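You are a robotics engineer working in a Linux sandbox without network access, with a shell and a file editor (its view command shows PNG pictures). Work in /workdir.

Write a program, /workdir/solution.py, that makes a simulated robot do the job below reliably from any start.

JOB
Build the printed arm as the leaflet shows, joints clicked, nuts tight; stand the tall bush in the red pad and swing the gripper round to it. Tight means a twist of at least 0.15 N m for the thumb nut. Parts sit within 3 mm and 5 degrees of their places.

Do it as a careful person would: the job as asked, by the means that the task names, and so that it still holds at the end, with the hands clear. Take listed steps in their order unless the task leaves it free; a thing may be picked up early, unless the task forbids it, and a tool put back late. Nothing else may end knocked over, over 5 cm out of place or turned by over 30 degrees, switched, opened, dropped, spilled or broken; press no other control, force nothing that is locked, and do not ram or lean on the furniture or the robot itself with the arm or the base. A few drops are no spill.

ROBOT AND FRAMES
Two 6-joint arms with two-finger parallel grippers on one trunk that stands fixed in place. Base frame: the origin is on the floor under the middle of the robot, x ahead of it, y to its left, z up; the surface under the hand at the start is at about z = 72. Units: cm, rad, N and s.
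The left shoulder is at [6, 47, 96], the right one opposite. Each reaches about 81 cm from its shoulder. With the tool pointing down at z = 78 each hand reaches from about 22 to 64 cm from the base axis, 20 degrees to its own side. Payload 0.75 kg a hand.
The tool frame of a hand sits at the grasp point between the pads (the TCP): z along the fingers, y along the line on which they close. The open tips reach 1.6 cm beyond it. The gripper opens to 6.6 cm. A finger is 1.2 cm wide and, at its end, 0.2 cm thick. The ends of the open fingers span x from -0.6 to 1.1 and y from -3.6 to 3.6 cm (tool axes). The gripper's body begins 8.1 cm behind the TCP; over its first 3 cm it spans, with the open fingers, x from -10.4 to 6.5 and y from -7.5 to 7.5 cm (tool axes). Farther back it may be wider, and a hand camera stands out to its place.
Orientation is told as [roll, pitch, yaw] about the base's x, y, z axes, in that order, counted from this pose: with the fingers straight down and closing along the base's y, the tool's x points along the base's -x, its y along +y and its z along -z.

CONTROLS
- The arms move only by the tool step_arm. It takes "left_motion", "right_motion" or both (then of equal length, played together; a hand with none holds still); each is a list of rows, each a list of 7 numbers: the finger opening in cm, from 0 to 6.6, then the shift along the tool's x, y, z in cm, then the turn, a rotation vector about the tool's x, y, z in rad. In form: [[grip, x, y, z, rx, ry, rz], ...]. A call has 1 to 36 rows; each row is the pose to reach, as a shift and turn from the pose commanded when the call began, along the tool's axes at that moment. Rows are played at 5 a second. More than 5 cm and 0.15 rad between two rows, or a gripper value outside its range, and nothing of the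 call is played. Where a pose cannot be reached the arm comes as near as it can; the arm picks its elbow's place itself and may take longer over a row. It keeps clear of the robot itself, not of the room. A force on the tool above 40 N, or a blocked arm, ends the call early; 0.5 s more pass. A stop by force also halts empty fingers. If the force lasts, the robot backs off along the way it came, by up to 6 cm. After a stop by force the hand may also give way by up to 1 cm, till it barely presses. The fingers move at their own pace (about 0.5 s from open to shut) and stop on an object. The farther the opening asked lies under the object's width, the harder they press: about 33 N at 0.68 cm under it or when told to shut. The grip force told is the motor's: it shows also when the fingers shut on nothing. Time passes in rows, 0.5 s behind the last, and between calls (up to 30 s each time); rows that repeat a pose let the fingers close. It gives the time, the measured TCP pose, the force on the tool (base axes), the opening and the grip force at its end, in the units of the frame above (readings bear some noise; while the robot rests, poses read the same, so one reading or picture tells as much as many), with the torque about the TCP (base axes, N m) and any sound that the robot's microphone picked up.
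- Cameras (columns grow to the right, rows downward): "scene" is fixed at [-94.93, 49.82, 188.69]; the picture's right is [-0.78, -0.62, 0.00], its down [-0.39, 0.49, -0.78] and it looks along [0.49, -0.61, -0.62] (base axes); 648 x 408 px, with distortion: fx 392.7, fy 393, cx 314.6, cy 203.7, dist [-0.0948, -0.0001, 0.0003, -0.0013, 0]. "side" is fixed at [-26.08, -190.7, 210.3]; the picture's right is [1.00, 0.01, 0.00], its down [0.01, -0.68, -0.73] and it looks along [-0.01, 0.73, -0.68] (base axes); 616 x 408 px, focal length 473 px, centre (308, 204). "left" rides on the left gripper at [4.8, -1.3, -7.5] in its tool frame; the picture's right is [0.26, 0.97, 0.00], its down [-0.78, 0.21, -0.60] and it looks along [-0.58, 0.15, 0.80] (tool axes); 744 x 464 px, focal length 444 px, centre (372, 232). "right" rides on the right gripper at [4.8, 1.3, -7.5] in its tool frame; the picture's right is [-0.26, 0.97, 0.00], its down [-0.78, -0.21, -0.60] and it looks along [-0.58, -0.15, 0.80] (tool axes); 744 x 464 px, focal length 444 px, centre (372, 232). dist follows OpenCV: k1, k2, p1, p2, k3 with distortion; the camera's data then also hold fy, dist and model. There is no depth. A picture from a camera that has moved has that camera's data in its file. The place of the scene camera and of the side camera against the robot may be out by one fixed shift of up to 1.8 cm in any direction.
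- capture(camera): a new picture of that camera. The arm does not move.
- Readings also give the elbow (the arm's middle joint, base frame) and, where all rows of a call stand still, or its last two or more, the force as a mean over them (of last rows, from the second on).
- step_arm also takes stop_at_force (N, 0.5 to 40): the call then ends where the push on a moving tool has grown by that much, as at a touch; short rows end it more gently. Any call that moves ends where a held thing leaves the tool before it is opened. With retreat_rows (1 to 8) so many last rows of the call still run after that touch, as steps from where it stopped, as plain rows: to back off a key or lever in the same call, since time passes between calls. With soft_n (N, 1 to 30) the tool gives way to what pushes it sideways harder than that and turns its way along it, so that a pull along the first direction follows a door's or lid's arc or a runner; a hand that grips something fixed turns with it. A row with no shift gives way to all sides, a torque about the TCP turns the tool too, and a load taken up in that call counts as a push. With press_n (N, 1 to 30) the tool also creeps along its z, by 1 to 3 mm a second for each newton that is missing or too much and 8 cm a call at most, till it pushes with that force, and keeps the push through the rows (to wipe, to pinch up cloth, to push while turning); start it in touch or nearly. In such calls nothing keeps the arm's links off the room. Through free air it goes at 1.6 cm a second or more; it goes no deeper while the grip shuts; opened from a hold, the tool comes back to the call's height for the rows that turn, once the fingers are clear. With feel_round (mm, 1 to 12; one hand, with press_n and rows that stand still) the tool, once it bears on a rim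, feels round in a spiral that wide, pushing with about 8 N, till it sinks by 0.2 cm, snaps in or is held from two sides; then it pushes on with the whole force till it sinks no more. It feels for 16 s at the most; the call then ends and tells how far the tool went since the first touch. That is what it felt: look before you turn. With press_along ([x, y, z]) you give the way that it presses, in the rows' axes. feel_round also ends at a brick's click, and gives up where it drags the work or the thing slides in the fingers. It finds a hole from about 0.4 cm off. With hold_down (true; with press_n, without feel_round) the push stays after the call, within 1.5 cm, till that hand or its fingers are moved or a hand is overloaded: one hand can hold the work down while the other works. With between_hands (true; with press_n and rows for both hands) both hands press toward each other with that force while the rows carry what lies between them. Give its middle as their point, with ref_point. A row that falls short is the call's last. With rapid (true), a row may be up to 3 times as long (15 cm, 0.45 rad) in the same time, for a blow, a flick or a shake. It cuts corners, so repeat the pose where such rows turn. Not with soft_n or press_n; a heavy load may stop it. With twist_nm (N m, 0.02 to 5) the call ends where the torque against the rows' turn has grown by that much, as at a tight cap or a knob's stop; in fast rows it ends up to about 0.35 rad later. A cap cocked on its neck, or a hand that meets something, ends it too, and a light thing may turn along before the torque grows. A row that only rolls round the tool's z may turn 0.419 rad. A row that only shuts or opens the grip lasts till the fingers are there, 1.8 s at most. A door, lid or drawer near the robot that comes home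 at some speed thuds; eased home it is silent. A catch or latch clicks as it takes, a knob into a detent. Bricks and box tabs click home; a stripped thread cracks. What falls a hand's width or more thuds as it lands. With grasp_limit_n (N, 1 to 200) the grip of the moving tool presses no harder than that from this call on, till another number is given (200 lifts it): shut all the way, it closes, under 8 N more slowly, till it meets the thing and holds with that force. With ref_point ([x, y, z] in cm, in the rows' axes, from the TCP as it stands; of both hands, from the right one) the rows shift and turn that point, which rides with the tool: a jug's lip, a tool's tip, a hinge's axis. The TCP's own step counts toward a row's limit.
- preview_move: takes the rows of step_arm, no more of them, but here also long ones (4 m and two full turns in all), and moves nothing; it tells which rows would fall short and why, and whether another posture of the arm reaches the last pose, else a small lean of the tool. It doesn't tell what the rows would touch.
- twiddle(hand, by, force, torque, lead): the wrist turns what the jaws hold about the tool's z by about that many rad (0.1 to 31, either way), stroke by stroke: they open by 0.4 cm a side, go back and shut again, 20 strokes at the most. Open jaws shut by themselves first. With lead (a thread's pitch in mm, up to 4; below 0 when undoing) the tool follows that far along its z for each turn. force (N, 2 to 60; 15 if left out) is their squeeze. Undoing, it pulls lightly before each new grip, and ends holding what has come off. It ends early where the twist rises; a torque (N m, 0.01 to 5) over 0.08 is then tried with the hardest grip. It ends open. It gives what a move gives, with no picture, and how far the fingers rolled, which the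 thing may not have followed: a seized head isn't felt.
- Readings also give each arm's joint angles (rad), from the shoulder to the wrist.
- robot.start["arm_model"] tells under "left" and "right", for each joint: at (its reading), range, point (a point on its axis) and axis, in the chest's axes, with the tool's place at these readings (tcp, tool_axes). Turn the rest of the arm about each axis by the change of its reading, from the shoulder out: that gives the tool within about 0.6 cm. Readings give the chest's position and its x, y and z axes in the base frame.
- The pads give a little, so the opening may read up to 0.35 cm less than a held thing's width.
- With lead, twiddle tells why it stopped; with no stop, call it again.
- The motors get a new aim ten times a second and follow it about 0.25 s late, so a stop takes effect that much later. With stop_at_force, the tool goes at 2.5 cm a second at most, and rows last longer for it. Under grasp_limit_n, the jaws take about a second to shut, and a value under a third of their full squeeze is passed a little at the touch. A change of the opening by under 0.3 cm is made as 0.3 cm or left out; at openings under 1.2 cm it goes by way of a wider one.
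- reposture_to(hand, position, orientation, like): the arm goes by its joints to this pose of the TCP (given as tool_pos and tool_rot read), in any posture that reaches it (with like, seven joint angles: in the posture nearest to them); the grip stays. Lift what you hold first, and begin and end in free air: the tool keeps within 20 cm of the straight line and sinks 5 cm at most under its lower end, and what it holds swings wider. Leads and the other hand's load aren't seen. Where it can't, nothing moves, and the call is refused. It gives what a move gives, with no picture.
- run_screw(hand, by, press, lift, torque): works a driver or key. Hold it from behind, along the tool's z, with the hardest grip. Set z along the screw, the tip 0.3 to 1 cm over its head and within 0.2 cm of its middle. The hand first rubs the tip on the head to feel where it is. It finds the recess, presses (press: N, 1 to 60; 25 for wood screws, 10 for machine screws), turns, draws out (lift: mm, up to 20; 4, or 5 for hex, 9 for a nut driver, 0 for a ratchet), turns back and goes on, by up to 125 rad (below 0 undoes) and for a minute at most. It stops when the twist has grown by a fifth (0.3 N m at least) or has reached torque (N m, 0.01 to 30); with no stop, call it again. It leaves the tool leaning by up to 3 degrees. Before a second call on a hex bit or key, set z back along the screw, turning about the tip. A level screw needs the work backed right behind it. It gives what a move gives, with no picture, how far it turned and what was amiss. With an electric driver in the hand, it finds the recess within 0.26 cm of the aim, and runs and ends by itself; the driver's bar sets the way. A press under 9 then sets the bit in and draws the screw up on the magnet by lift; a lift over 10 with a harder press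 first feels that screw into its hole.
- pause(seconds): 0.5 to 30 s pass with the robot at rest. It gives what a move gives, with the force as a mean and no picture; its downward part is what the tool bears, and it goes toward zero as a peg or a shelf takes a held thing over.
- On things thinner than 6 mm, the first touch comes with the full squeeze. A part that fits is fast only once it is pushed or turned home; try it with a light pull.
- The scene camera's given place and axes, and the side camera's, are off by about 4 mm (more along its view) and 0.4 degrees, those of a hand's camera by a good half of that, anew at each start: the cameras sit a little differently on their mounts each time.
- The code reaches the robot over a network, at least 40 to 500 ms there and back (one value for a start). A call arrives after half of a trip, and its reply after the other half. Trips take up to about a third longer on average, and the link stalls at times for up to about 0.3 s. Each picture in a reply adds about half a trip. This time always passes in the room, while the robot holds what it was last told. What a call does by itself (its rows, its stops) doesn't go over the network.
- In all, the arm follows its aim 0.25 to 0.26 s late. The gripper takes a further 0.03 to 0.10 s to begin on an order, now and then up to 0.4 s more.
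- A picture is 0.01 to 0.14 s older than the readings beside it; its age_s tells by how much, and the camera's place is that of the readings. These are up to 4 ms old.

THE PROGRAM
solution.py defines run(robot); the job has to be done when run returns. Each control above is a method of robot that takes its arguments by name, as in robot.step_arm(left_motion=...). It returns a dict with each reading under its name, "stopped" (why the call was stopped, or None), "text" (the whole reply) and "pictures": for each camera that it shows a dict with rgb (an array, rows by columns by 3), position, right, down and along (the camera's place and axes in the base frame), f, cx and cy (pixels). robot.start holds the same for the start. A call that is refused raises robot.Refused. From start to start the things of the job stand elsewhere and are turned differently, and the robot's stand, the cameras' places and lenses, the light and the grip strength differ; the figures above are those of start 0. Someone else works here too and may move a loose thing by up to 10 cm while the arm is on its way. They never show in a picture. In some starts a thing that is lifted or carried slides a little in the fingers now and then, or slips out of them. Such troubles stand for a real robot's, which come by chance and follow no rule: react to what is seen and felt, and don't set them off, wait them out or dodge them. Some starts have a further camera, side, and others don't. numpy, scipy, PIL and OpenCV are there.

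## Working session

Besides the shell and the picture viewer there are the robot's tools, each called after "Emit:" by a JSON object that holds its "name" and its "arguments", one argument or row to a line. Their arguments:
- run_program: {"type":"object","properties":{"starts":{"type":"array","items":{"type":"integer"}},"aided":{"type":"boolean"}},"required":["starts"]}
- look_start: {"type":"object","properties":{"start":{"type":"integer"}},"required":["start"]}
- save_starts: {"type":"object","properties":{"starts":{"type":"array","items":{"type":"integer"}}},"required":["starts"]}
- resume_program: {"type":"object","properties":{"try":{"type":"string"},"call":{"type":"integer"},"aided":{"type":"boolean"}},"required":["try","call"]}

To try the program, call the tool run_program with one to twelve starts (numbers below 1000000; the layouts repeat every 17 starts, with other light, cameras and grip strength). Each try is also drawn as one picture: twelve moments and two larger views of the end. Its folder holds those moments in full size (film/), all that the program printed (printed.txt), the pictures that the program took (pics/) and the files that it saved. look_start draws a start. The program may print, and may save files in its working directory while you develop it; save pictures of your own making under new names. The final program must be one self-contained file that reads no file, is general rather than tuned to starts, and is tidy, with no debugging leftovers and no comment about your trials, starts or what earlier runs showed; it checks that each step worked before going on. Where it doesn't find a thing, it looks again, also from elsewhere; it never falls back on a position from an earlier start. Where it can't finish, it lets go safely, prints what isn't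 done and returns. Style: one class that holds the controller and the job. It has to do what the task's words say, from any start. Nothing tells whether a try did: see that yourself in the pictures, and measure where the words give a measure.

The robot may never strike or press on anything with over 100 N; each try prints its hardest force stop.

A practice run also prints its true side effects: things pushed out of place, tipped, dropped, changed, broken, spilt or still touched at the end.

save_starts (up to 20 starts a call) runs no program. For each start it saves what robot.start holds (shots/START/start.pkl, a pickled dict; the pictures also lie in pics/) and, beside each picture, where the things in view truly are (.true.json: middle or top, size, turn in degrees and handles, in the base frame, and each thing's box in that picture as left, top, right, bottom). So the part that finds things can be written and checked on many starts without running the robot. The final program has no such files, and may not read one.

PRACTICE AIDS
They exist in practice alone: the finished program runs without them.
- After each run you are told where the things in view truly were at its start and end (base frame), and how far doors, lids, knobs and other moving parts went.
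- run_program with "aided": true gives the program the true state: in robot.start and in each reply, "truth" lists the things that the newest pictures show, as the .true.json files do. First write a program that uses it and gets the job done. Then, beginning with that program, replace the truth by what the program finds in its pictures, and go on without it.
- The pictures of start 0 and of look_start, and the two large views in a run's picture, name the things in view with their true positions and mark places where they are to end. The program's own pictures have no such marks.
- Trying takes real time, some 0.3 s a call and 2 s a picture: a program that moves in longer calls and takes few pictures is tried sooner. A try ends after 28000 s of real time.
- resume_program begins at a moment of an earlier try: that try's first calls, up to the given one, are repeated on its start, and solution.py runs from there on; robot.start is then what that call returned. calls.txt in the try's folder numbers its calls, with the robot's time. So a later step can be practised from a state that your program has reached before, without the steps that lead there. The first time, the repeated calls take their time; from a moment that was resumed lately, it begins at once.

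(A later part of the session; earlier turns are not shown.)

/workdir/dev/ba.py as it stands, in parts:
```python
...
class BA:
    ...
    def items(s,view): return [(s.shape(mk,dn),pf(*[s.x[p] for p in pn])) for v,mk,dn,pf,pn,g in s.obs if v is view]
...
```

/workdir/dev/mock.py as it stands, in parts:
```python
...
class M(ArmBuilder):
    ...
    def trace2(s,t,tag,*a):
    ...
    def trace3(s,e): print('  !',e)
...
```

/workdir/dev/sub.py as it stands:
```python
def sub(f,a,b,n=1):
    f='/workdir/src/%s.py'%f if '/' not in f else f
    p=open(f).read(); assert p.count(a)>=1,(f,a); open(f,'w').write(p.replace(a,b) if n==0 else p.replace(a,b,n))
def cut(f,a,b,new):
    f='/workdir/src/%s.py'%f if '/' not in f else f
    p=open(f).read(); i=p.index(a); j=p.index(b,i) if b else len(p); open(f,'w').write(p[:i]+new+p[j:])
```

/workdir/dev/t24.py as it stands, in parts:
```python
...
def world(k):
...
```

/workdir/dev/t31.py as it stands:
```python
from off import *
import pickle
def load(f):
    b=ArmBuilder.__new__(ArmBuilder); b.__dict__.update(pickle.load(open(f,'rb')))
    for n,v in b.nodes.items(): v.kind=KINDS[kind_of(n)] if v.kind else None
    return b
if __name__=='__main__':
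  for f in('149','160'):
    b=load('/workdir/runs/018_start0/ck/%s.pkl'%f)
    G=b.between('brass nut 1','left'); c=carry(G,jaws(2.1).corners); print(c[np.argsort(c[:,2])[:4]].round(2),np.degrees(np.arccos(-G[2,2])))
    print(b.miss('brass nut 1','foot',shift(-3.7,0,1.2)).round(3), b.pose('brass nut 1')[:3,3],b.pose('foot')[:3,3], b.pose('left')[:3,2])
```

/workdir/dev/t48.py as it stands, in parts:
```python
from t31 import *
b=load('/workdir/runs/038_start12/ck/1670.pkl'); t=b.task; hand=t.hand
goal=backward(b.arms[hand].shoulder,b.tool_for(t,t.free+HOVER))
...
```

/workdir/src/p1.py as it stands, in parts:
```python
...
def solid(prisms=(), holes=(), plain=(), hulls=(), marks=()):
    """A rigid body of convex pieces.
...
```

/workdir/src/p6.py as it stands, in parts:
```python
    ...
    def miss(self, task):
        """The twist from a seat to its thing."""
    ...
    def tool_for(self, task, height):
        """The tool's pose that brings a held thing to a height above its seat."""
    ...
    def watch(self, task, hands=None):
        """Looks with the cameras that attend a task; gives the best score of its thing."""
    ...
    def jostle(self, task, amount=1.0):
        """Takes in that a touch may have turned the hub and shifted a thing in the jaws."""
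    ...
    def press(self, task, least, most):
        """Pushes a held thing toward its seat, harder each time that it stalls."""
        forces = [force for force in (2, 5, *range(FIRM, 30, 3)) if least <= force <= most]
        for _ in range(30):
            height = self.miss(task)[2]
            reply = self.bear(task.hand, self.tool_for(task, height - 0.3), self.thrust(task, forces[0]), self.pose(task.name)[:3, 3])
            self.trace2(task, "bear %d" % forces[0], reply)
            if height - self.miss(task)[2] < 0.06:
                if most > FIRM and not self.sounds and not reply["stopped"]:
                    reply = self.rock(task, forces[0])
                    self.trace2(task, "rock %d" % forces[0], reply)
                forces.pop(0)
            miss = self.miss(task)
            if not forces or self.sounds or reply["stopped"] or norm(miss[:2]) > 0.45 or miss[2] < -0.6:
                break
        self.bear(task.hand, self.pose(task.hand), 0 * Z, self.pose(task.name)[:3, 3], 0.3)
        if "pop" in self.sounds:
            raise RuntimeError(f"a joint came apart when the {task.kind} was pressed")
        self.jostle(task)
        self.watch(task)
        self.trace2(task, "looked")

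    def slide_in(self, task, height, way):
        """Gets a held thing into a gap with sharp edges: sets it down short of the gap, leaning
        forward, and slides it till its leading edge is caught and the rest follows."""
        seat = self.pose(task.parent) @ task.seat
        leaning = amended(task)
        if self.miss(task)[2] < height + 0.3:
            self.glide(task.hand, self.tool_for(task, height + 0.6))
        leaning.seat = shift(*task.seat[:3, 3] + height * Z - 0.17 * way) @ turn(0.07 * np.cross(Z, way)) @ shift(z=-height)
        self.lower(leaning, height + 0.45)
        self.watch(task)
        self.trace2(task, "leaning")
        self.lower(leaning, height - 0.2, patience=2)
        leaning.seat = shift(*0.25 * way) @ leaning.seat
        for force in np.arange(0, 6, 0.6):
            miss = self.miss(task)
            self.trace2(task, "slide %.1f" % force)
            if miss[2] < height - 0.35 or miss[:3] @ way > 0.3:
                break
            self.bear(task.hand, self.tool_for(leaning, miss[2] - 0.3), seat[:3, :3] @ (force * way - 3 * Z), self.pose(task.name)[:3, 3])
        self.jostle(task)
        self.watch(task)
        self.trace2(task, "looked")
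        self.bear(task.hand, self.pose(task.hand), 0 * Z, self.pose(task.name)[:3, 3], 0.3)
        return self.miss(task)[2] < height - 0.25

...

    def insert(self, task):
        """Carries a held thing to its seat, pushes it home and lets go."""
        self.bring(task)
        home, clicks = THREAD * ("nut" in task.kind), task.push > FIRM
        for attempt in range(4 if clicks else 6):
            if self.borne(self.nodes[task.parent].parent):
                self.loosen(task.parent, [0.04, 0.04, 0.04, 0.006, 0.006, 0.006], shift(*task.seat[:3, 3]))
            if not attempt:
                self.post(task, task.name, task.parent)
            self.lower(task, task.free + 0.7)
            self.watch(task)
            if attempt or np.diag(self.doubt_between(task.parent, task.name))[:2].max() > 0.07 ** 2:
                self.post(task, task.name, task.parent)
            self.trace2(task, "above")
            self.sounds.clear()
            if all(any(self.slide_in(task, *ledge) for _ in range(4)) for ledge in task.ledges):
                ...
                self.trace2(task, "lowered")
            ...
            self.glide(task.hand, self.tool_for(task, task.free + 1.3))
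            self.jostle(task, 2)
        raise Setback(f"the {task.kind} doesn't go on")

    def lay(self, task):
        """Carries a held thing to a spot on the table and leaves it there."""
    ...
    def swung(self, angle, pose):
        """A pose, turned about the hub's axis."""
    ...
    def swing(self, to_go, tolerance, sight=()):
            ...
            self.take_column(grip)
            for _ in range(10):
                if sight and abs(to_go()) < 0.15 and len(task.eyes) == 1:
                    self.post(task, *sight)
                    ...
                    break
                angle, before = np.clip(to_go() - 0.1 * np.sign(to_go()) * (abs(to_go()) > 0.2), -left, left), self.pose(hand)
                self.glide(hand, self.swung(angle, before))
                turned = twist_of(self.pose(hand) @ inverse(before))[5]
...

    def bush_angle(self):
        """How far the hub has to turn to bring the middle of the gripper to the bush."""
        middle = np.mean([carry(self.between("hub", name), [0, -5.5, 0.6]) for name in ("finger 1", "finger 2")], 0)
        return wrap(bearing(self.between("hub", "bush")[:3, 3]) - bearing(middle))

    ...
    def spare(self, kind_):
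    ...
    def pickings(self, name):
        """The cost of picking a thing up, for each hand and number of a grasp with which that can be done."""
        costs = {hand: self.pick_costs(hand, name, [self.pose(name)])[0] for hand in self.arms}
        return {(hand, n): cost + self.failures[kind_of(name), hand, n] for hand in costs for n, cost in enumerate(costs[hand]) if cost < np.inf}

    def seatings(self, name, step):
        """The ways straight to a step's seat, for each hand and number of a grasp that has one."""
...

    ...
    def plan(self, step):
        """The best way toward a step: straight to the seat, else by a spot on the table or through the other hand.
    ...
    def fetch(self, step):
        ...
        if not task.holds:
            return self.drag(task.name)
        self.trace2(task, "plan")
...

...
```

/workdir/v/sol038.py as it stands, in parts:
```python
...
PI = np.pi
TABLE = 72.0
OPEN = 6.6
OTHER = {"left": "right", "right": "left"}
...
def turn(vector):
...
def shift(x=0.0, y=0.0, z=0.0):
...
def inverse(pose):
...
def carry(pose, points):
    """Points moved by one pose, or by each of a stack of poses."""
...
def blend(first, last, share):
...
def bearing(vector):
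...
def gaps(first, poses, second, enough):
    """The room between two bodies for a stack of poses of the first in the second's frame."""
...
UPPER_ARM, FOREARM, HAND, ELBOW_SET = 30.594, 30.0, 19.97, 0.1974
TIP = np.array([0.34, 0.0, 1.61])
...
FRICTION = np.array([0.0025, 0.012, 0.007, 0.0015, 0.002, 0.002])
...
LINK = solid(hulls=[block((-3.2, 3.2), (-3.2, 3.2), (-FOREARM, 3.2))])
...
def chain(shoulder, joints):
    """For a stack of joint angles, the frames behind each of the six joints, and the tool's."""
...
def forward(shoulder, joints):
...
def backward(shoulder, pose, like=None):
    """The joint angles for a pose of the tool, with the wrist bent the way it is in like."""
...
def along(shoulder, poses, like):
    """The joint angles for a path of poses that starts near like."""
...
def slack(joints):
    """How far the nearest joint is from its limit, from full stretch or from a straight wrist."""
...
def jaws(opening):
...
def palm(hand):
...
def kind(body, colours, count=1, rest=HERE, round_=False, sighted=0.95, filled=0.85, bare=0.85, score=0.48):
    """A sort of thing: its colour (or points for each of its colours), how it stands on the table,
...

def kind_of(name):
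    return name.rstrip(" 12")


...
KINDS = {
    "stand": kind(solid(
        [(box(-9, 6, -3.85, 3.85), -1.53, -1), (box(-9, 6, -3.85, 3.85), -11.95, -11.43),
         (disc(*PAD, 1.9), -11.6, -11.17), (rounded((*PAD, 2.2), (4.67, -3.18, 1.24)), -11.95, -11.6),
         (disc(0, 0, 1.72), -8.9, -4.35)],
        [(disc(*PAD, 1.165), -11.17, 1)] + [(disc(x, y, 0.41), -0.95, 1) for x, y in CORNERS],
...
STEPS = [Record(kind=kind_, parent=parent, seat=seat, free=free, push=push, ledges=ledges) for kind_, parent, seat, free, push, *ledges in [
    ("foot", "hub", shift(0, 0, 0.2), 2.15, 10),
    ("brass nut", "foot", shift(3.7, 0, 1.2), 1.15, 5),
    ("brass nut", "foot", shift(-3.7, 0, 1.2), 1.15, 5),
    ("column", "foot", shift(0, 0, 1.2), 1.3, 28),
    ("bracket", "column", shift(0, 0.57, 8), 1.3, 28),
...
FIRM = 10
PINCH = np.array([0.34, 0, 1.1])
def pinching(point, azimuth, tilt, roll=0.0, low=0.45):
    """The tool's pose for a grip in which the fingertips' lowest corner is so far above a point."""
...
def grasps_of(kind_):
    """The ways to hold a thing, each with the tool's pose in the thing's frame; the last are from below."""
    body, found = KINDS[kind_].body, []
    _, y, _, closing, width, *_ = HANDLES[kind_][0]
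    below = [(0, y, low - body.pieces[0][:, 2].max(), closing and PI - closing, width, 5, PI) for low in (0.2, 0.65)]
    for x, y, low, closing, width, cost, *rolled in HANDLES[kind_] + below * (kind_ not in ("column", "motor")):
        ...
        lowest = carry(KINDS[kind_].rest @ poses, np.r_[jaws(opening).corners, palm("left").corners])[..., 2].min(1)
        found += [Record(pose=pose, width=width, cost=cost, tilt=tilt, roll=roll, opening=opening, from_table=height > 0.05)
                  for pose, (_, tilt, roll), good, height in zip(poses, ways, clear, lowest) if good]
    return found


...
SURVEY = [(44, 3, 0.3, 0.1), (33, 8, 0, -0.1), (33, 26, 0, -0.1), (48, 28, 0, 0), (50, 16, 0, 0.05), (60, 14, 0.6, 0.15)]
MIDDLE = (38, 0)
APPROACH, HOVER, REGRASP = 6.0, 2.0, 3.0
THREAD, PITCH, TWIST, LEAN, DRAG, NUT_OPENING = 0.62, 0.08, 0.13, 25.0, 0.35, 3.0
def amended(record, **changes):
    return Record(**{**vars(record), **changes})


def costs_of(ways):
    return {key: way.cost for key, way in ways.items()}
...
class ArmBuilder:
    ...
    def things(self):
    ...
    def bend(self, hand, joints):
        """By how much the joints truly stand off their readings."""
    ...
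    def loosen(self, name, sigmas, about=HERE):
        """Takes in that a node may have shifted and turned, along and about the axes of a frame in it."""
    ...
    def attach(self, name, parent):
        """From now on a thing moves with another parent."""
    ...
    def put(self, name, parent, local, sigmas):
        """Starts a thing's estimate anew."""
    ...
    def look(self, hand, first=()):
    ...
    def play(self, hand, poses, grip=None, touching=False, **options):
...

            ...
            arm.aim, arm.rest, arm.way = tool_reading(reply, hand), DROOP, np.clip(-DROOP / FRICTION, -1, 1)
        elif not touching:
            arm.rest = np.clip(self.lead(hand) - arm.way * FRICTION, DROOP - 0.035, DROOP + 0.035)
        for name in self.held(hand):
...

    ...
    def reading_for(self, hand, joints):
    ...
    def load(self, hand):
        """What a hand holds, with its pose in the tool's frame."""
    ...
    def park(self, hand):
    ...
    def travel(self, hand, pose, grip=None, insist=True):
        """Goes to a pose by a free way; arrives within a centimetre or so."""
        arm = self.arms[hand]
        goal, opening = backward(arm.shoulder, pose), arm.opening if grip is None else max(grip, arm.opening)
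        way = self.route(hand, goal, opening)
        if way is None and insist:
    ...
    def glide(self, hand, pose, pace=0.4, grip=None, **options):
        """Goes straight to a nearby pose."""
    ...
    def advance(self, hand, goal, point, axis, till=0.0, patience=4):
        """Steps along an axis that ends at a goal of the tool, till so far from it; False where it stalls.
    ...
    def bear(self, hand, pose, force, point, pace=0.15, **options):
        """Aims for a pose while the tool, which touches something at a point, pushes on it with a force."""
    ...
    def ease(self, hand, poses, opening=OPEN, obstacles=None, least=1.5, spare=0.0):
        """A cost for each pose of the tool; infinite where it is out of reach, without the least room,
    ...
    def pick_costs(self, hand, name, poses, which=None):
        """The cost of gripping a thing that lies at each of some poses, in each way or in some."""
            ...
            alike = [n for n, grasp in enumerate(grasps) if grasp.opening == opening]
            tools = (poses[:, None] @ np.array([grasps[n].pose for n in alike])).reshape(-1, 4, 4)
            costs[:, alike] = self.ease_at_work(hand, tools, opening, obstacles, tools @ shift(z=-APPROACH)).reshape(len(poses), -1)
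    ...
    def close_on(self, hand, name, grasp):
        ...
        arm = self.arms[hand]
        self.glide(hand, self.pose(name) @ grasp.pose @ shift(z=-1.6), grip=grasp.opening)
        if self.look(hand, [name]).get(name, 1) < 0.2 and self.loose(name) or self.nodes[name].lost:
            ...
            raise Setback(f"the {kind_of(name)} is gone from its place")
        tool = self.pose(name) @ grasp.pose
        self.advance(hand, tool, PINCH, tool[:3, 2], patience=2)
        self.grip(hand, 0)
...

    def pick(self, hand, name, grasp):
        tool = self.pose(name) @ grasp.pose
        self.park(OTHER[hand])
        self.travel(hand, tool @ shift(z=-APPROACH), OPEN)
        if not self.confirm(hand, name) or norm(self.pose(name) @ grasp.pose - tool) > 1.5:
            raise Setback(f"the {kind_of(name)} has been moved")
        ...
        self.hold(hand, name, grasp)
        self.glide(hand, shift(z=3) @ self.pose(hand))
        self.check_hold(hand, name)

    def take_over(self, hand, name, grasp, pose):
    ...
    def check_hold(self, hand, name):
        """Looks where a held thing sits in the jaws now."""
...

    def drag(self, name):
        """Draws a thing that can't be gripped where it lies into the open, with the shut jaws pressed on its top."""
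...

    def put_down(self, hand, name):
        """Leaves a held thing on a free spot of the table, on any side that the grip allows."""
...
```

```bash
cd /workdir/dev; cp -r ../src ../v/src038; cat > e1.py <<'E'
from sub import *
# 1 out of reach
sub('p4','''        elif not touching:
            arm.rest = np.clip(''','''        elif "out of reach" in reply["text"]:
            arm.aim, reply["stopped"] = forward(arm.shoulder, arm.joints + arm.rest + arm.way * FRICTION), "out of reach"
        elif not touching:
            arm.rest = np.clip(''')
# 2 slide
sub('p6','''        leaning = amended(task)
''','''        leaning, across = amended(task), np.cross(Z, way)
''')
sub('p6','turn(0.07 * np.cross(Z, way)) @ shift(z=-height)','turn(0.08 * across) @ shift(z=-height)')
sub('p6','''                break
            self.bear(task.hand, self.tool_for(leaning''','''                break
            leaning.seat = shift(*-0.6 * np.clip(miss[:3] @ across, -0.15, 0.15) * across) @ leaning.seat
            self.bear(task.hand, self.tool_for(leaning''')
sub('p6','''        forward, and slides it till its leading edge is caught and the rest follows."""''','''        forward, and slides it along its line till its leading edge is caught and the rest follows."""''')
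# 3 guard, rocking
sub('p6','if most > FIRM and not self.sounds and not reply["stopped"]:','if most > FIRM and forces[0] >= most - 12 and not self.sounds and not reply["stopped"]:')
sub('p6','''        self.jostle(task)
        self.watch(task)
        self.trace2(task, "looked")

    def slide_in''','''        self.jostle(task)
        self.loosen(task.name, [0, 0, min(0, self.miss(task)[2] + 0.15), 0, 0, 0])
        self.watch(task)
        self.trace2(task, "looked")

    def slide_in''')
sub('p6','''    def insert(self, task):''','''    def fits(self, task):
        """Whether a thing, as it now sits in the jaws, can still be brought to its seat."""
        joints = along(self.arms[task.hand].shoulder, [self.tool_for(task, height) for height in (0, task.free + 1.3)], self.joints(task.hand))
        return (min(slack(self.reading_for(task.hand, angles)) for angles in joints) > -0.05
                and self.room(task.hand, joints, self.obstacles()).min() > -0.03)

    def insert(self, task):''')
sub('p6','''            self.jostle(task, 2)
        raise''','''            self.jostle(task, 2)
            if not self.fits(task):
                break
        raise''')
# 5 swing
sub('p6','''                angle, before = np.clip(to_go() - 0.1 * np.sign(to_go()) * (abs(to_go()) > 0.2), -left, left), self.pose(hand)
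                self.glide(hand, self.swung(angle, before))''','''                angle, before = np.sign(to_go()) * min(abs(to_go()) - 0.1 * (abs(to_go()) > 0.2), left, 0.25), self.pose(hand)
                self.glide(hand, self.swung(angle, before), push=(0 * Z, 0 * Z))''')
sub('p6','''            for _ in range(10):
                if sight''','''            for _ in range(12):
                if sight''')
# 7 lean
sub('p2','''    """The ways to hold a thing, each with the tool's pose in the thing's frame; the last are from below."""''',
'''    """The ways to hold a thing, each with the tool's pose in the thing's frame; the last are from below.

    entry is the pose in which the jaws close: on the column's pegs they may lean, and tip it as they shut.
    """''')
sub('p2','''        found += [Record(pose=pose, width=width, cost=cost, tilt=tilt, roll=roll, opening=opening, from_table=height > 0.05)
                  for pose, (_, tilt, roll), good, height in zip(poses, ways, clear, lowest) if good]
    return found
''','''        found += [Record(pose=pose, entry=pose, width=width, cost=cost, tilt=tilt, roll=roll, opening=opening, from_table=height > 0.05)
                  for pose, (_, tilt, roll), good, height in zip(poses, ways, clear, lowest) if good]
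    leans = [shift(*PINCH) @ turn(lean * Z) @ shift(*-PINCH) for lean in (0.25, -0.25) if kind_ == "column"]
    return found + [amended(grasp, entry=shift(z=0.1) @ grasp.pose @ lean, cost=grasp.cost + 20)
                    for grasp in found for lean in leans if grasp.width <= 1 and 0.8 < grasp.tilt < 1.1]
''')
sub('p2','''; the last are from below.

    entry''','''.

    entry''')
sub('p3','''def amended(record, **changes):
    return Record(**{**vars(record), **changes})


''','')
sub('p2','''def kind_of(name):''','''def amended(record, **changes):
    return Record(**{**vars(record), **changes})


def kind_of(name):''')
sub('p5','np.array([grasps[n].pose for n in alike])).reshape(-1, 4, 4)','np.array([grasps[n].entry for n in alike])).reshape(-1, 4, 4)')
sub('p5','self.glide(hand, self.pose(name) @ grasp.pose @ shift(z=-1.6), grip=grasp.opening)','self.glide(hand, self.pose(name) @ grasp.entry @ shift(z=-1.6), grip=grasp.opening)')
sub('p5','''        tool = self.pose(name) @ grasp.pose
        self.advance''','''        tool = self.pose(name) @ grasp.entry
        self.advance''')
sub('p5','''    def pick(self, hand, name, grasp):
        tool = self.pose(name) @ grasp.pose
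''','''    def lift(self, hand):
        """Takes a held thing off the table by the straight way that keeps farthest from all others."""
        pose, shares = self.pose(hand), np.linspace(0.25, 1, 4)

        def room(goal):
            joints = along(self.arms[hand].shoulder, [blend(pose, goal, share) for share in shares], self.joints(hand))
            return min(1.2, *self.room(hand, joints, self.obstacles(), load=self.load(hand)) / shares) - 5 * (slack(joints[-1]) < 0)

        self.glide(hand, max((shift(z=rise) @ pose @ shift(z=-back) for rise, back in ((3, 0), (2, 3), (1, 6), (0.4, 6))), key=room))

    def pick(self, hand, name, grasp):
        tool = self.pose(name) @ grasp.entry
''')
sub('p5','norm(self.pose(name) @ grasp.pose - tool) > 1.5','norm(self.pose(name) @ grasp.entry - tool) > 1.5')
sub('p5','''        self.glide(hand, shift(z=3) @ self.pose(hand))
        self.check_hold(hand, name)
''','''        self.lift(hand)
        self.check_hold(hand, name)
''')
# 4 closed jaws
cut('p6','''        costs = {hand: self.pick_costs(hand, name, [self.pose(name)])[0] for hand in self.arms}''','''    def seatings''','''        pose, grasps, obstacles, found = self.pose(name), grasps_of(kind_of(name)), self.obstacles([name]), {}
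        for hand in self.arms:
            costs = self.pick_costs(hand, name, [pose])[0]
            for n in np.flatnonzero(costs < np.inf):
                shut = [shift(z=0.4) @ pose @ grasps[n].entry @ shift(z=-back) for back in (0, 3)]
                found[hand, n] = costs[n] + 0.1 * self.ease(hand, shut, grasps[n].width, obstacles, 0.2).sum() + self.failures[kind_of(name), hand, n]
        return {key: cost for key, cost in found.items() if cost < np.inf}

''')
# 6 push
cut('p5','''    def drag(self, name):''','''    def put_down''','''    def shove(self, name):
        """Pushes a thing that can't be gripped where it lies toward a place where it can, with the shut jaws."""
        body, pose, obstacles = self.nodes[name].kind.body, self.pose(name), self.obstacles([name])
        middle, plans = np.r_[carry(pose, body.pieces[0]).mean(0)[:2], TABLE], []
        tools = np.array([pinching(middle, *way, low=0.35) for way in product(np.arange(12) * PI / 6, (0, 0.3, 0.6, 0.9), (0, PI))])
        for angle, length in product(bearing(self.pose("stand")[:3, 0]) + np.arange(12) * PI / 6, (3.5, 6)):
            way = np.array([np.cos(angle), np.sin(angle), 0])
            poses = np.array([shift(*share * length * way) @ pose for share in (0, 0.15, 0.5, 1)])
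            room = np.min([gaps(body, inverse(place) @ poses, other, 3) for other, place in obstacles], 0)
            if room.min() > min(room[0] - 0.15, 0.5):
                behind = np.max((middle - carry(pose, body.corners)) @ way) + 1.0
                starts = shift(*-behind * way) @ tools
                later = min(20, *(self.pick_costs(hand, name, poses[-1:]).min() for hand in self.arms)) - room[-1]
                for hand in self.arms:
                    costs = sum(self.ease(hand, shift(z=rise) @ starts, 0, None, 0.15) for rise in (0, 2))
                    costs += sum(self.ease(hand, shift(*share * (length + 0.7) * way) @ starts, 0, obstacles, 0.15) for share in (0.5, 1))
                    plans.append((later + 0.3 * (costs.min() + length) + self.failures[angle], hand, starts[np.argmin(costs)], angle, way, length))
        cost, hand, tool, angle, way, length = min(plans, key=lambda plan: plan[0], default=[np.inf] * 6)
        if cost == np.inf:
            raise RuntimeError(f"no way to hold the {kind_of(name)}")
        self.trace3("shove %s %s %.1f %s %s %s" % (name, hand, cost, way, length, tool[:3, 2]))
        self.failures[angle] += 3
        self.park(OTHER[hand])
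        self.travel(hand, shift(z=2) @ tool, 0)
        self.look(hand, [name])
        if norm(self.pose(name) - pose) < 1 and not self.nodes[name].lost:
            tool = self.pose(name) @ inverse(pose) @ tool
            self.advance(hand, tool, TIP, -Z, patience=2)
            self.advance(hand, shift(*(length + 0.7) * way) @ tool, TIP, way)
            self.glide(hand, shift(*-0.5 * way) @ self.pose(hand))
            self.glide(hand, shift(z=2) @ self.pose(hand))
            self.nodes[name].lost = True

''')
sub('p6','return self.drag(task.name)','return self.shove(task.name)')
sub('p2','MIDDLE = (38, 0)\n','')
E
python e1.py; grep -n "MIDDLE\|drag\b\|\.pose @ shift(z=-APPROACH)" ../src/*.py mock.py | head; cat t24b.py
```

```text
../src/p5.py:206:        self.travel(hand, self.pose(name) @ grasp.pose @ shift(z=-APPROACH), OPEN, insist=False)
mock.py:50:        T=b.plan(STEPS[0]); h,n,_=T.holds[0]; b.pick(h,T.name,grasps_of('foot')[n]); b.recover(); b.survey(['foot']); b.inspect('foot'); b.drag('clamp'); b.survey(['clamp']); sys.exit()
from t24 import *
import os
only=[a for a in sys.argv[1:] if not a.isdigit()]
def show(T):
    G=grasps_of(T.kind)
    return ' %.1f'%T.cost+''.join('%s(w%.1f t%d r%d%s)'%(h[0],G[n].width,np.degrees(G[n].tilt),G[n].roll,'' if p is None else ' @%d'%p[2,3]) for h,n,p in T.holds)
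if __name__=='__main__':
 for k in map(int,[a for a in sys.argv[1:] if a.isdigit()]):
    b=world(k); out=[]; t=time.time()
    for s in STEPS:
        if not b.spare(s.kind): continue
        txt=s.kind+':'; name=b.spare(s.kind)[0]
        if not only or s.kind in only:
          try:
            for i in range(3):
                T=b.plan(s); name=T.name
                if not T.holds: txt+=' DRAG'; break
                txt+=show(T)
                if T.parent!='table': break
                txt+='->[%.0f %.0f %.0f]'%(*T.seat[:2,3],np.degrees(bearing(T.seat[:3,0]))); b.put(name,'table',T.seat,np.zeros(6))
          except (Setback,RuntimeError) as e: txt+=' FAIL'
          if 'nut' in s.kind:
            try: h,tl,az=b.strokes_for(name,(b.pose(s.parent)@s.seat)[:3,3]); txt+=' {%s t%d %d..%d}'%(h[0],np.degrees(tl),*np.degrees(az[[0,-1]]))
            except RuntimeError: txt+=' {NONE}'
          out.append(txt)
        b.put(name,s.parent,s.seat,np.zeros(6))
    print(k,'%.0fs'%(time.time()-t),' | '.join(out),flush=True)
```

```bash
cd /workdir/dev; cat > e2.py <<'E'
from sub import *
sub('p4','''        """Goes to a pose by a free way; arrives within a centimetre or so."""
        arm = self.arms[hand]
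        goal, opening = backward(arm.shoulder, pose), arm.opening if grip is None else max(grip, arm.opening)
''','''        """Goes to a pose by a free way, to within a centimetre or so; the jaws open fully only where there is room."""
        arm = self.arms[hand]
        goal = backward(arm.shoulder, pose)
        if grip == OPEN:
            ends = np.array([self.joints(hand), goal])
            grip = max((OPEN, 4.5, 3.0, arm.grip), key=lambda opening: min(0.5, *self.room(hand, ends, self.obstacles(), opening)))
        opening = arm.opening if grip is None else max(grip, arm.opening)
''')
E
python e2.py; sed -i "s/b.drag('clamp')/b.shove('clamp')/" mock.py; python t24b.py column 16 0 7; cat > t50.py <<'E'
from t31 import *
b=load('/workdir/runs/038_start14/ck/826.pkl')
class Stop(Exception): pass
def t3(m): print(m); raise Stop
b.trace3=t3
for i in range(3):
    t=time.time()
    try: b.shove('clamp')
    except Stop: print(time.time()-t)
    break
b=load('/workdir/runs/038_start12/ck/1670.pkl')
P=b.pose('finger 2'); P=shift(*P[:2,3])@turn(bearing(P[:3,0])*Z)@shift(z=0); print(b.pose('finger 2').round(2))
R=b.pose('finger 2').copy(); R[2,3]=72
b.put('finger 2','table',shift(z=-72)@P@shift(z=72),np.zeros(6)); print(b.pose('finger 2')[:3,3])
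pk=b.pickings('finger 2'); G=grasps_of('finger')
for (h,n),c in sorted(pk.items(),key=lambda e:e[1])[:8]: print(h,n,round(c,2),G[n].width,round(np.degrees(G[n].tilt)),G[n].roll)
print(b.task.holds); T=b.plan(STEPS[14]); print(T.holds,T.cost,T.parent)
E
python t50.py
```

```text
16 0s column: DRAG
0 3s column: 7.1l(w1.0 t48 r0)->[30 14 -150] 1.8l(w2.4 t42 r0)
7 1s column: 2.7l(w2.4 t55 r0)
shove clamp right 6.2 [-0.  1.  0.] 6 [ 0.68  0.39 -0.62]
7.130091190338135
[[  0.13   0.99   0.03  48.71]
 [ -0.99   0.13   0.02 -15.16]
 [  0.02  -0.03   1.    73.35]
 [  0.     0.     0.     1.  ]]
[ 48.71 -15.16  72.  ]
right 14 2.36 1.58 55 0
right 10 2.45 1.58 42 0
right 11 2.71 1.58 42 3.141592653589793
right 9 2.98 1.58 35 3.141592653589793
right 12 3.09 1.58 48 0
right 7 3.78 1.58 28 3.141592653589793
[('right', 12, None)]
[('right', np.int64(10), None)] 6.522373163836054 table
```

```bash
cd /workdir/dev; cat >> t50.py <<'E'
for n in (10,12,14):
    b.put('finger 2','table',shift(z=-72)@P@shift(z=72),np.zeros(6))
    tool=b.pose('finger 2')@G[n].pose; q=backward(b.arms['right'].shoulder,tool); b.arms['right'].joints=b.reading_for('right',q); b.state[b.nodes['right'].slot]=0; b.arms['right'].opening=1.48
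    b.attach('finger 2','right')
    for rise,back in ((3, 0), (2, 3), (1, 6), (0.4, 6)):
        goal=shift(z=rise)@b.pose('right')@shift(z=-back)
        J=along(b.arms['right'].shoulder,[blend(b.pose('right'),goal,s) for s in (0,.25,.5,.75,1)],q)
        print(n,rise,back,b.room('right',J,b.obstacles(),load=b.load('right')),b.room('right',J,b.obstacles()))
E
python t50.py | tail -12; cat > t51.py <<'E'
from t24 import *
b=world(16)
for s in STEPS[:3]: b.put(b.spare(s.kind)[0],s.parent,s.seat,np.zeros(6))
P=b.pose('column'); obs=b.obstacles(['column']); print(len(grasps_of('column')))
for h in b.arms:
  sh=b.arms[h].shoulder
  for n,g in enumerate(grasps_of('column')):
    if g.cost<20: continue
    T=P@g.entry
    if norm(carry(T,-HAND*Z)-sh)>60.4: continue
    J=np.array([backward(sh,T@shift(z=-d)) for d in (0,1.3,6)]); r=b.room(h,J,obs,g.opening)
    if r[0]>-.5: print(h,n,g.width,round(np.degrees(g.tilt)),round(np.degrees(bearing(T[:3,2]))),g.roll>0,T[2,1].round(2),r,J[0],J[2][4].round(2))
E
python t51.py
```

```text
10 3 0 [ 0.    0.15 -0.47 -0.49 -0.48] [0.28 0.15 0.08 0.06 0.03]
10 2 3 [ 0.   -0.02  0.43  0.87  1.33] [0.28 0.17 0.43 0.87 1.33]
10 1 6 [0.   0.43 1.31 2.12 2.5 ] [0.28 0.43 1.31 2.12 2.5 ]
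10 0.4 6 [0.   0.44 1.31 2.15 2.5 ] [0.28 0.44 1.31 2.15 2.5 ]
12 3 0 [ 0.    0.16 -0.47 -0.49 -0.48] [0.27 0.16 0.08 0.05 0.03]
12 2 3 [0.   0.03 0.51 0.98 1.47] [0.27 0.16 0.51 0.98 1.47]
12 1 6 [0.   0.51 1.46 2.34 2.5 ] [0.27 0.51 1.46 2.34 2.5 ]
12 0.4 6 [0.   0.53 1.45 2.41 2.5 ] [0.27 0.53 1.45 2.41 2.5 ]
14 3 0 [ 0.    0.16 -0.47 -0.49 -0.48] [0.25 0.16 0.08 0.05 0.03]
14 2 3 [0.   0.1  0.6  1.12 1.65] [0.25 0.19 0.6  1.12 1.65]
14 1 6 [0.   0.61 1.64 2.5  1.92] [0.25 0.61 1.64 2.5  1.92]
14 0.4 6 [0.   0.62 1.63 2.36 1.62] [0.25 0.62 1.63 2.36 1.62]
1121
left 892 1.0 62 -47 True 0.22 [-0.22  0.33  1.4 ] [-0.62  1.36  0.41 -0.54  0.35 -2.78] 0.19
right 913 1.0 62 53 False 0.22 [ 0.13 -0.15  0.04] [ 0.55  1.27  0.58  0.96  0.41 -0.85] 0.37
right 1049 0.7 48 53 False 0.18 [0.18 0.05 1.8 ] [ 0.55  1.29  0.38  0.43  0.71 -0.34] 0.53
right 1057 0.7 62 53 False 0.22 [-0.45 -0.87  0.18] [ 0.53  1.15  0.81  1.23  0.37 -1.15] 0.38
```

```bash
cd /workdir/dev; cat > t51.py <<'E'
from t24 import *
for foot in (1,0):
  b=world(16)
  for s in STEPS[:3*foot]: b.put(b.spare(s.kind)[0],s.parent,s.seat,np.zeros(6))
  P=b.pose('column'); obs=b.obstacles(['column']); body=KINDS['column'].body
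  for h,azs in(('right',range(20,70,3)),('left',range(-66,-20,3))):
    sh=b.arms[h].shoulder
    for lean in (0,.25,.4,.6,.9,1.57):
      rows=[]
      for (pt,w),tilt,az,roll,sg in product((((1,0,8.4),.7),((-.9,0,8.4),1.)),range(46,88,3),azs,(0,PI),(1,-1) if lean else (1,)):
        T=pinching(carry(P,pt),np.radians(az),np.radians(tilt),roll+sg*lean,0)
        if norm(carry(T,-HAND*Z)-sh)>60.4: continue
        J=np.array([backward(sh,T@shift(z=-d)) for d in (0,1.3,3.5)])
        if min(slack(j-b.bend(h,j)) for j in J)>0.0: rows.append((J,w,tilt,az,roll>0,sg))
      if not rows: continue
      r=b.room(h,np.concatenate([x[0] for x in rows]),obs,2.0).reshape(-1,3).min(1)
      for i in np.argsort(-r)[:2]: print('foot',foot,h,'lean',lean,'room %.2f'%r[i],rows[i][1:],rows[i][0][0])
E
python t51.py
```

```text
foot 1 right lean 0 room -0.14 (0.7, 49, 47, False, 1) [ 0.58  1.21  0.56  0.35  0.56 -0.46]
foot 1 right lean 0 room -0.38 (0.7, 49, 44, False, 1) [ 0.59  1.19  0.59  0.27  0.53 -0.35]
foot 1 right lean 0.25 room -0.12 (0.7, 55, 56, True, 1) [0.53 1.19 0.68 0.82 0.51 2.37]
foot 1 right lean 0.25 room -0.24 (0.7, 58, 56, False, 1) [ 0.52  1.19  0.7   0.94  0.48 -0.89]
foot 1 right lean 0.4 room -0.11 (0.7, 64, 59, False, 1) [ 0.5   1.2   0.74  1.29  0.49 -1.11]
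foot 1 right lean 0.4 room -0.24 (0.7, 61, 59, True, 1) [0.51 1.19 0.74 1.16 0.5  2.15]
foot 1 right lean 0.6 room -0.17 (0.7, 55, 56, False, 1) [ 0.53  1.21  0.62  0.77  0.54 -0.37]
foot 1 right lean 0.6 room -0.45 (0.7, 55, 53, False, 1) [ 0.54  1.18  0.67  0.74  0.47 -0.31]
foot 1 right lean 0.9 room -0.31 (0.7, 55, 56, False, 1) [ 0.52  1.21  0.62  0.77  0.54 -0.07]
foot 1 right lean 0.9 room -0.36 (0.7, 49, 26, False, 1) [ 0.67  1.19  0.6  -0.32  0.53  1.32]
foot 1 right lean 1.57 room 0.94 (0.7, 55, 56, True, -1) [0.52 1.21 0.63 0.78 0.53 0.59]
foot 1 right lean 1.57 room 0.93 (0.7, 55, 56, False, 1) [0.52 1.21 0.63 0.78 0.53 0.59]
foot 0 right lean 0 room 0.29 (0.7, 52, 53, False, 1) [ 0.55  1.21  0.59  0.59  0.55 -0.76]
foot 0 right lean 0 room 0.05 (0.7, 49, 50, True, 1) [0.56 1.2  0.6  0.45 0.56 2.55]
foot 0 right lean 0.25 room 0.20 (0.7, 58, 59, True, 1) [0.51 1.2  0.68 0.99 0.53 2.18]
foot 0 right lean 0.25 room 0.19 (0.7, 61, 59, False, 1) [ 0.5   1.2   0.7   1.11  0.51 -1.08]
foot 0 right lean 0.4 room 0.06 (0.7, 70, 59, False, 1) [ 0.49  1.2   0.8   1.63  0.5  -1.44]
foot 0 right lean 0.4 room 0.02 (0.7, 64, 59, True, 1) [0.5  1.19 0.78 1.34 0.48 1.98]
foot 0 right lean 0.6 room 0.00 (0.7, 49, 47, False, 1) [0.57 1.21 0.56 0.35 0.56 0.14]
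foot 0 right lean 0.6 room -0.13 (0.7, 49, 44, False, 1) [0.59 1.19 0.59 0.27 0.53 0.24]
foot 0 right lean 0.9 room 0.17 (0.7, 49, 29, False, 1) [ 0.66  1.18  0.62 -0.24  0.5   1.21]
foot 0 right lean 0.9 room 0.17 (0.7, 49, 44, False, 1) [0.59 1.19 0.6  0.28 0.52 0.54]
foot 0 right lean 1.57 room 1.06 (0.7, 55, 56, False, 1) [0.52 1.21 0.63 0.78 0.53 0.59]
foot 0 right lean 1.57 room 1.05 (0.7, 61, 59, False, 1) [0.5  1.21 0.69 1.12 0.51 0.23]
```

```bash
cd /workdir/dev; cat > t51.py <<'E'
from t24 import *
b=world(16)
for s in STEPS[:3]: b.put(b.spare(s.kind)[0],s.parent,s.seat,np.zeros(6))
P=b.pose('column'); obs=b.obstacles(['column']); body=KINDS['column'].body
for h,azs in(('right',range(23,70,5)),):
    sh=b.arms[h].shoulder
    for off in (1,1.5,2,2.5):
      rows=[]
      for (pt,w),tilt,az,roll,sg in product((((1,0,8.2),.7),((-.9,0,8.2),1.),((1.1,0,6.9),2.4)),(48,55,62,70),azs,(0,PI),(1,-1)):
        if w>2 and (az!=53 or off>1.6): continue
        T=pinching(carry(P,pt),np.radians(az),np.radians(tilt),roll,0)@shift(y=sg*off)
        if norm(carry(T,-HAND*Z)-sh)>60.4: continue
        J=np.array([backward(sh,T@shift(z=-d)) for d in (0,1.3,6)])
        s=min(slack(j-b.bend(h,j)) for j in J)
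        if s>0.02: rows.append((J,w,tilt,az,roll>0,sg,round(s,2)))
      r=b.room(h,np.concatenate([x[0] for x in rows]),obs,6.6).reshape(-1,3)
      for i in np.argsort(-r.min(1))[:6]: print('off',off,r[i],*rows[i][1:],rows[i][0][0])
E
python t51.py
```

```text
off 1 [-0.56 -0.75  0.1 ] 0.7 55 48 False -1 0.04 [ 0.55  1.17  0.71  0.64  0.4  -0.77]
off 1 [-0.8  -0.29  0.11] 0.7 48 48 True -1 0.03 [0.59 1.18 0.63 0.36 0.54 2.66]
off 1 [-1.15 -1.15 -0.12] 0.7 55 48 True 1 0.05 [0.55 1.16 0.75 0.69 0.38 2.32]
off 1 [-1.18 -0.72  0.31] 0.7 48 43 True -1 0.04 [0.61 1.17 0.65 0.22 0.5  2.86]
off 1 [-1.2  -1.12 -0.65] 0.7 55 53 False 1 0.05 [ 0.56  1.16  0.73  0.76  0.44 -0.92]
off 1 [-1.11 -1.23 -0.66] 0.7 55 48 False 1 0.07 [ 0.58  1.14  0.77  0.64  0.35 -0.75]
off 1.5 [-0.47 -0.69  0.2 ] 0.7 55 48 False -1 0.03 [ 0.54  1.18  0.69  0.64  0.41 -0.77]
off 1.5 [-0.91 -0.35  0.11] 0.7 48 48 True -1 0.04 [0.6  1.17 0.64 0.36 0.53 2.67]
off 1.5 [-0.63 -0.92 -0.91] 0.7 48 28 False -1 0.02 [ 0.64  1.19  0.59 -0.22  0.54  0.29]
off 1.5 [-0.92 -0.92  0.3 ] 0.7 62 53 True 1 0.03 [0.51 1.18 0.78 1.22 0.39 1.74]
off 1.5 [-0.91 -0.92  0.3 ] 0.7 62 53 False -1 0.02 [ 0.51  1.19  0.75  1.17  0.4  -1.34]
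off 1.5 [-0.87 -0.97 -0.3 ] 0.7 48 43 False 1 0.02 [ 0.62  1.19  0.59  0.19  0.53 -0.25]
off 2 [-0.18 -0.18  0.66] 0.7 48 33 False -1 0.02 [ 0.61  1.19  0.6  -0.05  0.52  0.06]
off 2 [-0.41 -0.34  0.1 ] 0.7 55 43 False -1 0.02 [ 0.56  1.15  0.74  0.49  0.34 -0.58]
off 2 [-0.41 -0.41  0.23] 0.7 55 48 False -1 0.02 [ 0.53  1.19  0.67  0.63  0.43 -0.77]
off 2 [-0.57 -0.74 -0.48] 0.7 48 28 False -1 0.03 [ 0.63  1.18  0.6  -0.21  0.53  0.28]
off 2 [-0.84 -0.84 -0.09] 0.7 55 48 True 1 0.04 [0.53 1.17 0.71 0.68 0.4  2.32]
off 2 [-1.   -0.8   0.25] 0.7 48 48 False 1 0.02 [ 0.61  1.19  0.59  0.33  0.56 -0.44]
off 2.5 [-0.18 -0.18  0.91] 0.7 48 33 False -1 0.02 [ 0.6   1.19  0.6  -0.04  0.52  0.05]
off 2.5 [-0.27 -0.27  0.18] 0.7 55 43 False -1 0.03 [ 0.55  1.16  0.72  0.5   0.35 -0.59]
off 2.5 [-0.43 -0.43  0.02] 0.7 48 28 False -1 0.03 [ 0.62  1.18  0.62 -0.2   0.52  0.26]
off 2.5 [-0.7  -0.65  0.1 ] 0.7 55 48 True 1 0.03 [0.52 1.18 0.69 0.68 0.41 2.32]
off 2.5 [-0.77 -0.93  0.03] 0.7 62 48 False -1 0.05 [ 0.52  1.16  0.79  1.16  0.31 -1.3 ]
off 2.5 [-0.77 -0.93  0.03] 0.7 62 48 True 1 0.05 [0.52 1.16 0.82 1.24 0.3  1.76]
```

```bash
cd /workdir/dev; cat > t52.py <<'E'
from t24 import *
b=world(16)
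for s in STEPS[:3]: b.put(b.spare(s.kind)[0],s.parent,s.seat,np.zeros(6))
P=b.pose('column'); h='right'; sh=b.arms[h].shoulder
print(b.pose('stand').round(1), b.pose('leaflet').round(2))
for tilt,az,roll,off in ((55,48,0,0),(55,48,0,-2),(55,48,PI,2),(48,33,0,-2),(55,43,0,-2.5),(49,47,0,0)):
    T=pinching(carry(P,(1,0,8.2)),np.radians(az),np.radians(tilt),roll,0)@shift(y=off)
    fr=chain(sh,backward(sh,T)); out=[]
    for pn,body,pose in [('jaw',jaws(6.6),T),('link',LINK,fr[3][0])]+[('palm%d'%i,solid(hulls=[p]),T) for i,p in enumerate(palm(h).pieces)]:
        for n in b.things():
            if n=='column': continue
            g=gaps(body,inverse(b.pose(n))@pose[None],b.nodes[n].kind.body,3)[0]
            if g<1.8: out.append('%s-%s %.1f'%(pn,n,g))
    print(tilt,az,roll,off,out)
E
python t52.py; grep -n "def gaps" -A22 ../src/p1.py; grep -n "def distance" -A8 ../src/p1.py
```

```text
[[ 0.   1.   0.  52.5]
 [-1.   0.   0.  -4.5]
 [ 0.   0.   1.  84. ]
 [ 0.   0.   0.   1. ]] [[ -0.17   0.98   0.    67.2 ]
 [ -0.98  -0.17   0.   -27.  ]
 [  0.     0.     1.    72.  ]
 [  0.     0.     0.     1.  ]]
55 48 0 0 ['jaw-stand 0.5', 'jaw-hub 1.0', 'jaw-foot 0.6', 'palm0-stand 1.2', 'palm0-hub 0.5', 'palm0-foot -0.3', 'palm0-brass nut 1 0.7', 'palm1-stand 1.6', 'palm1-foot 1.5', 'palm2-stand 0.4']
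55 48 0 -2 ['jaw-stand 1.2', 'jaw-foot 1.3', 'palm0-stand 1.2', 'palm0-hub 1.3', 'palm0-foot 0.2', 'palm0-brass nut 1 0.7', 'palm2-stand 1.7']
55 48 3.141592653589793 2 ['jaw-stand 0.8', 'jaw-hub 1.6', 'jaw-foot 1.3', 'palm0-stand 0.8', 'palm0-hub 0.9', 'palm0-foot -0.2', 'palm0-brass nut 1 0.7', 'palm1-stand 1.7', 'palm3-stand 1.3']
48 33 0 -2 ['jaw-stand 1.6', 'jaw-foot 1.6', 'palm0-foot 1.4', 'palm1-foot 1.5', 'palm1-brass nut 1 1.4', 'palm2-stand 0.2', 'palm2-hub 1.4', 'palm2-foot 1.0']
55 43 0 -2.5 ['jaw-stand 1.2', 'jaw-foot 1.4', 'palm0-stand 1.1', 'palm0-hub 1.5', 'palm0-foot 0.3', 'palm0-brass nut 1 1.1', 'palm2-stand 1.3']
49 47 0 0 ['jaw-stand 1.0', 'jaw-hub 1.3', 'jaw-foot 1.0', 'palm0-stand 1.6', 'palm0-hub 1.2', 'palm0-foot 0.5', 'palm0-brass nut 1 1.1', 'palm1-foot 1.3', 'palm2-stand 0.3']
199:def gaps(first, poses, second, enough):
200-    """The room between two bodies for a stack of poses of the first in the second's frame."""
201-    room = np.full(len(poses), float(enough))
202-    for body, other, placed in ((first, second, poses), (second, first, inverse(poses))):
203-        near = np.flatnonzero(distance(other, carry(placed, [body.centre])[:, 0]) < body.radius + enough)
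204-        points = carry(placed[near], body.skin)
205-        low, high = other.corners.min(0) - enough, other.corners.max(0) + enough
206-        which, index = np.nonzero(np.all((points > low) & (points < high), -1))
207-        np.minimum.at(room, near[which], distance(other, points[which, index]))
208-    return room
209-
210-
211-def hides(body, points, eye, margin=0.0):
212-    """Whether a body stands between the eye and each point; all count in the body's frame."""
213-    hidden = np.zeros(len(points), bool)
214-    sight = unit(points - eye)
215-    near = np.flatnonzero(norm(np.cross(sight, body.centre - eye), axis=1) < body.radius + margin)
216-    height = points[near] @ body.planes[:, :3].T + body.planes[:, 3] - margin
217-    rise = body.planes[:, :3] @ eye + body.planes[:, 3] - margin - height
218-    crossing = -height / np.where(np.abs(rise) < 1e-9, 1e-9, rise)
219-    enter = np.maximum.reduceat(np.where(rise < 0, crossing, -np.inf), body.starts, axis=1)
220-    leave = np.minimum.reduceat(np.where(rise >= 0, crossing, np.inf), body.starts, axis=1)
221-    least = 0.06 / norm(eye - points[near], axis=1, keepdims=True)
193:def distance(body, points):
194-    """A lower bound of each point's distance from a body; below zero inside it."""
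195-    heights = points @ body.planes[:, :3].T + body.planes[:, 3]
196-    return np.maximum.reduceat(heights, body.starts, axis=-1).min(-1)
197-
198-
199-def gaps(first, poses, second, enough):
200-    """The room between two bodies for a stack of poses of the first in the second's frame."""
201-    room = np.full(len(poses), float(enough))
```

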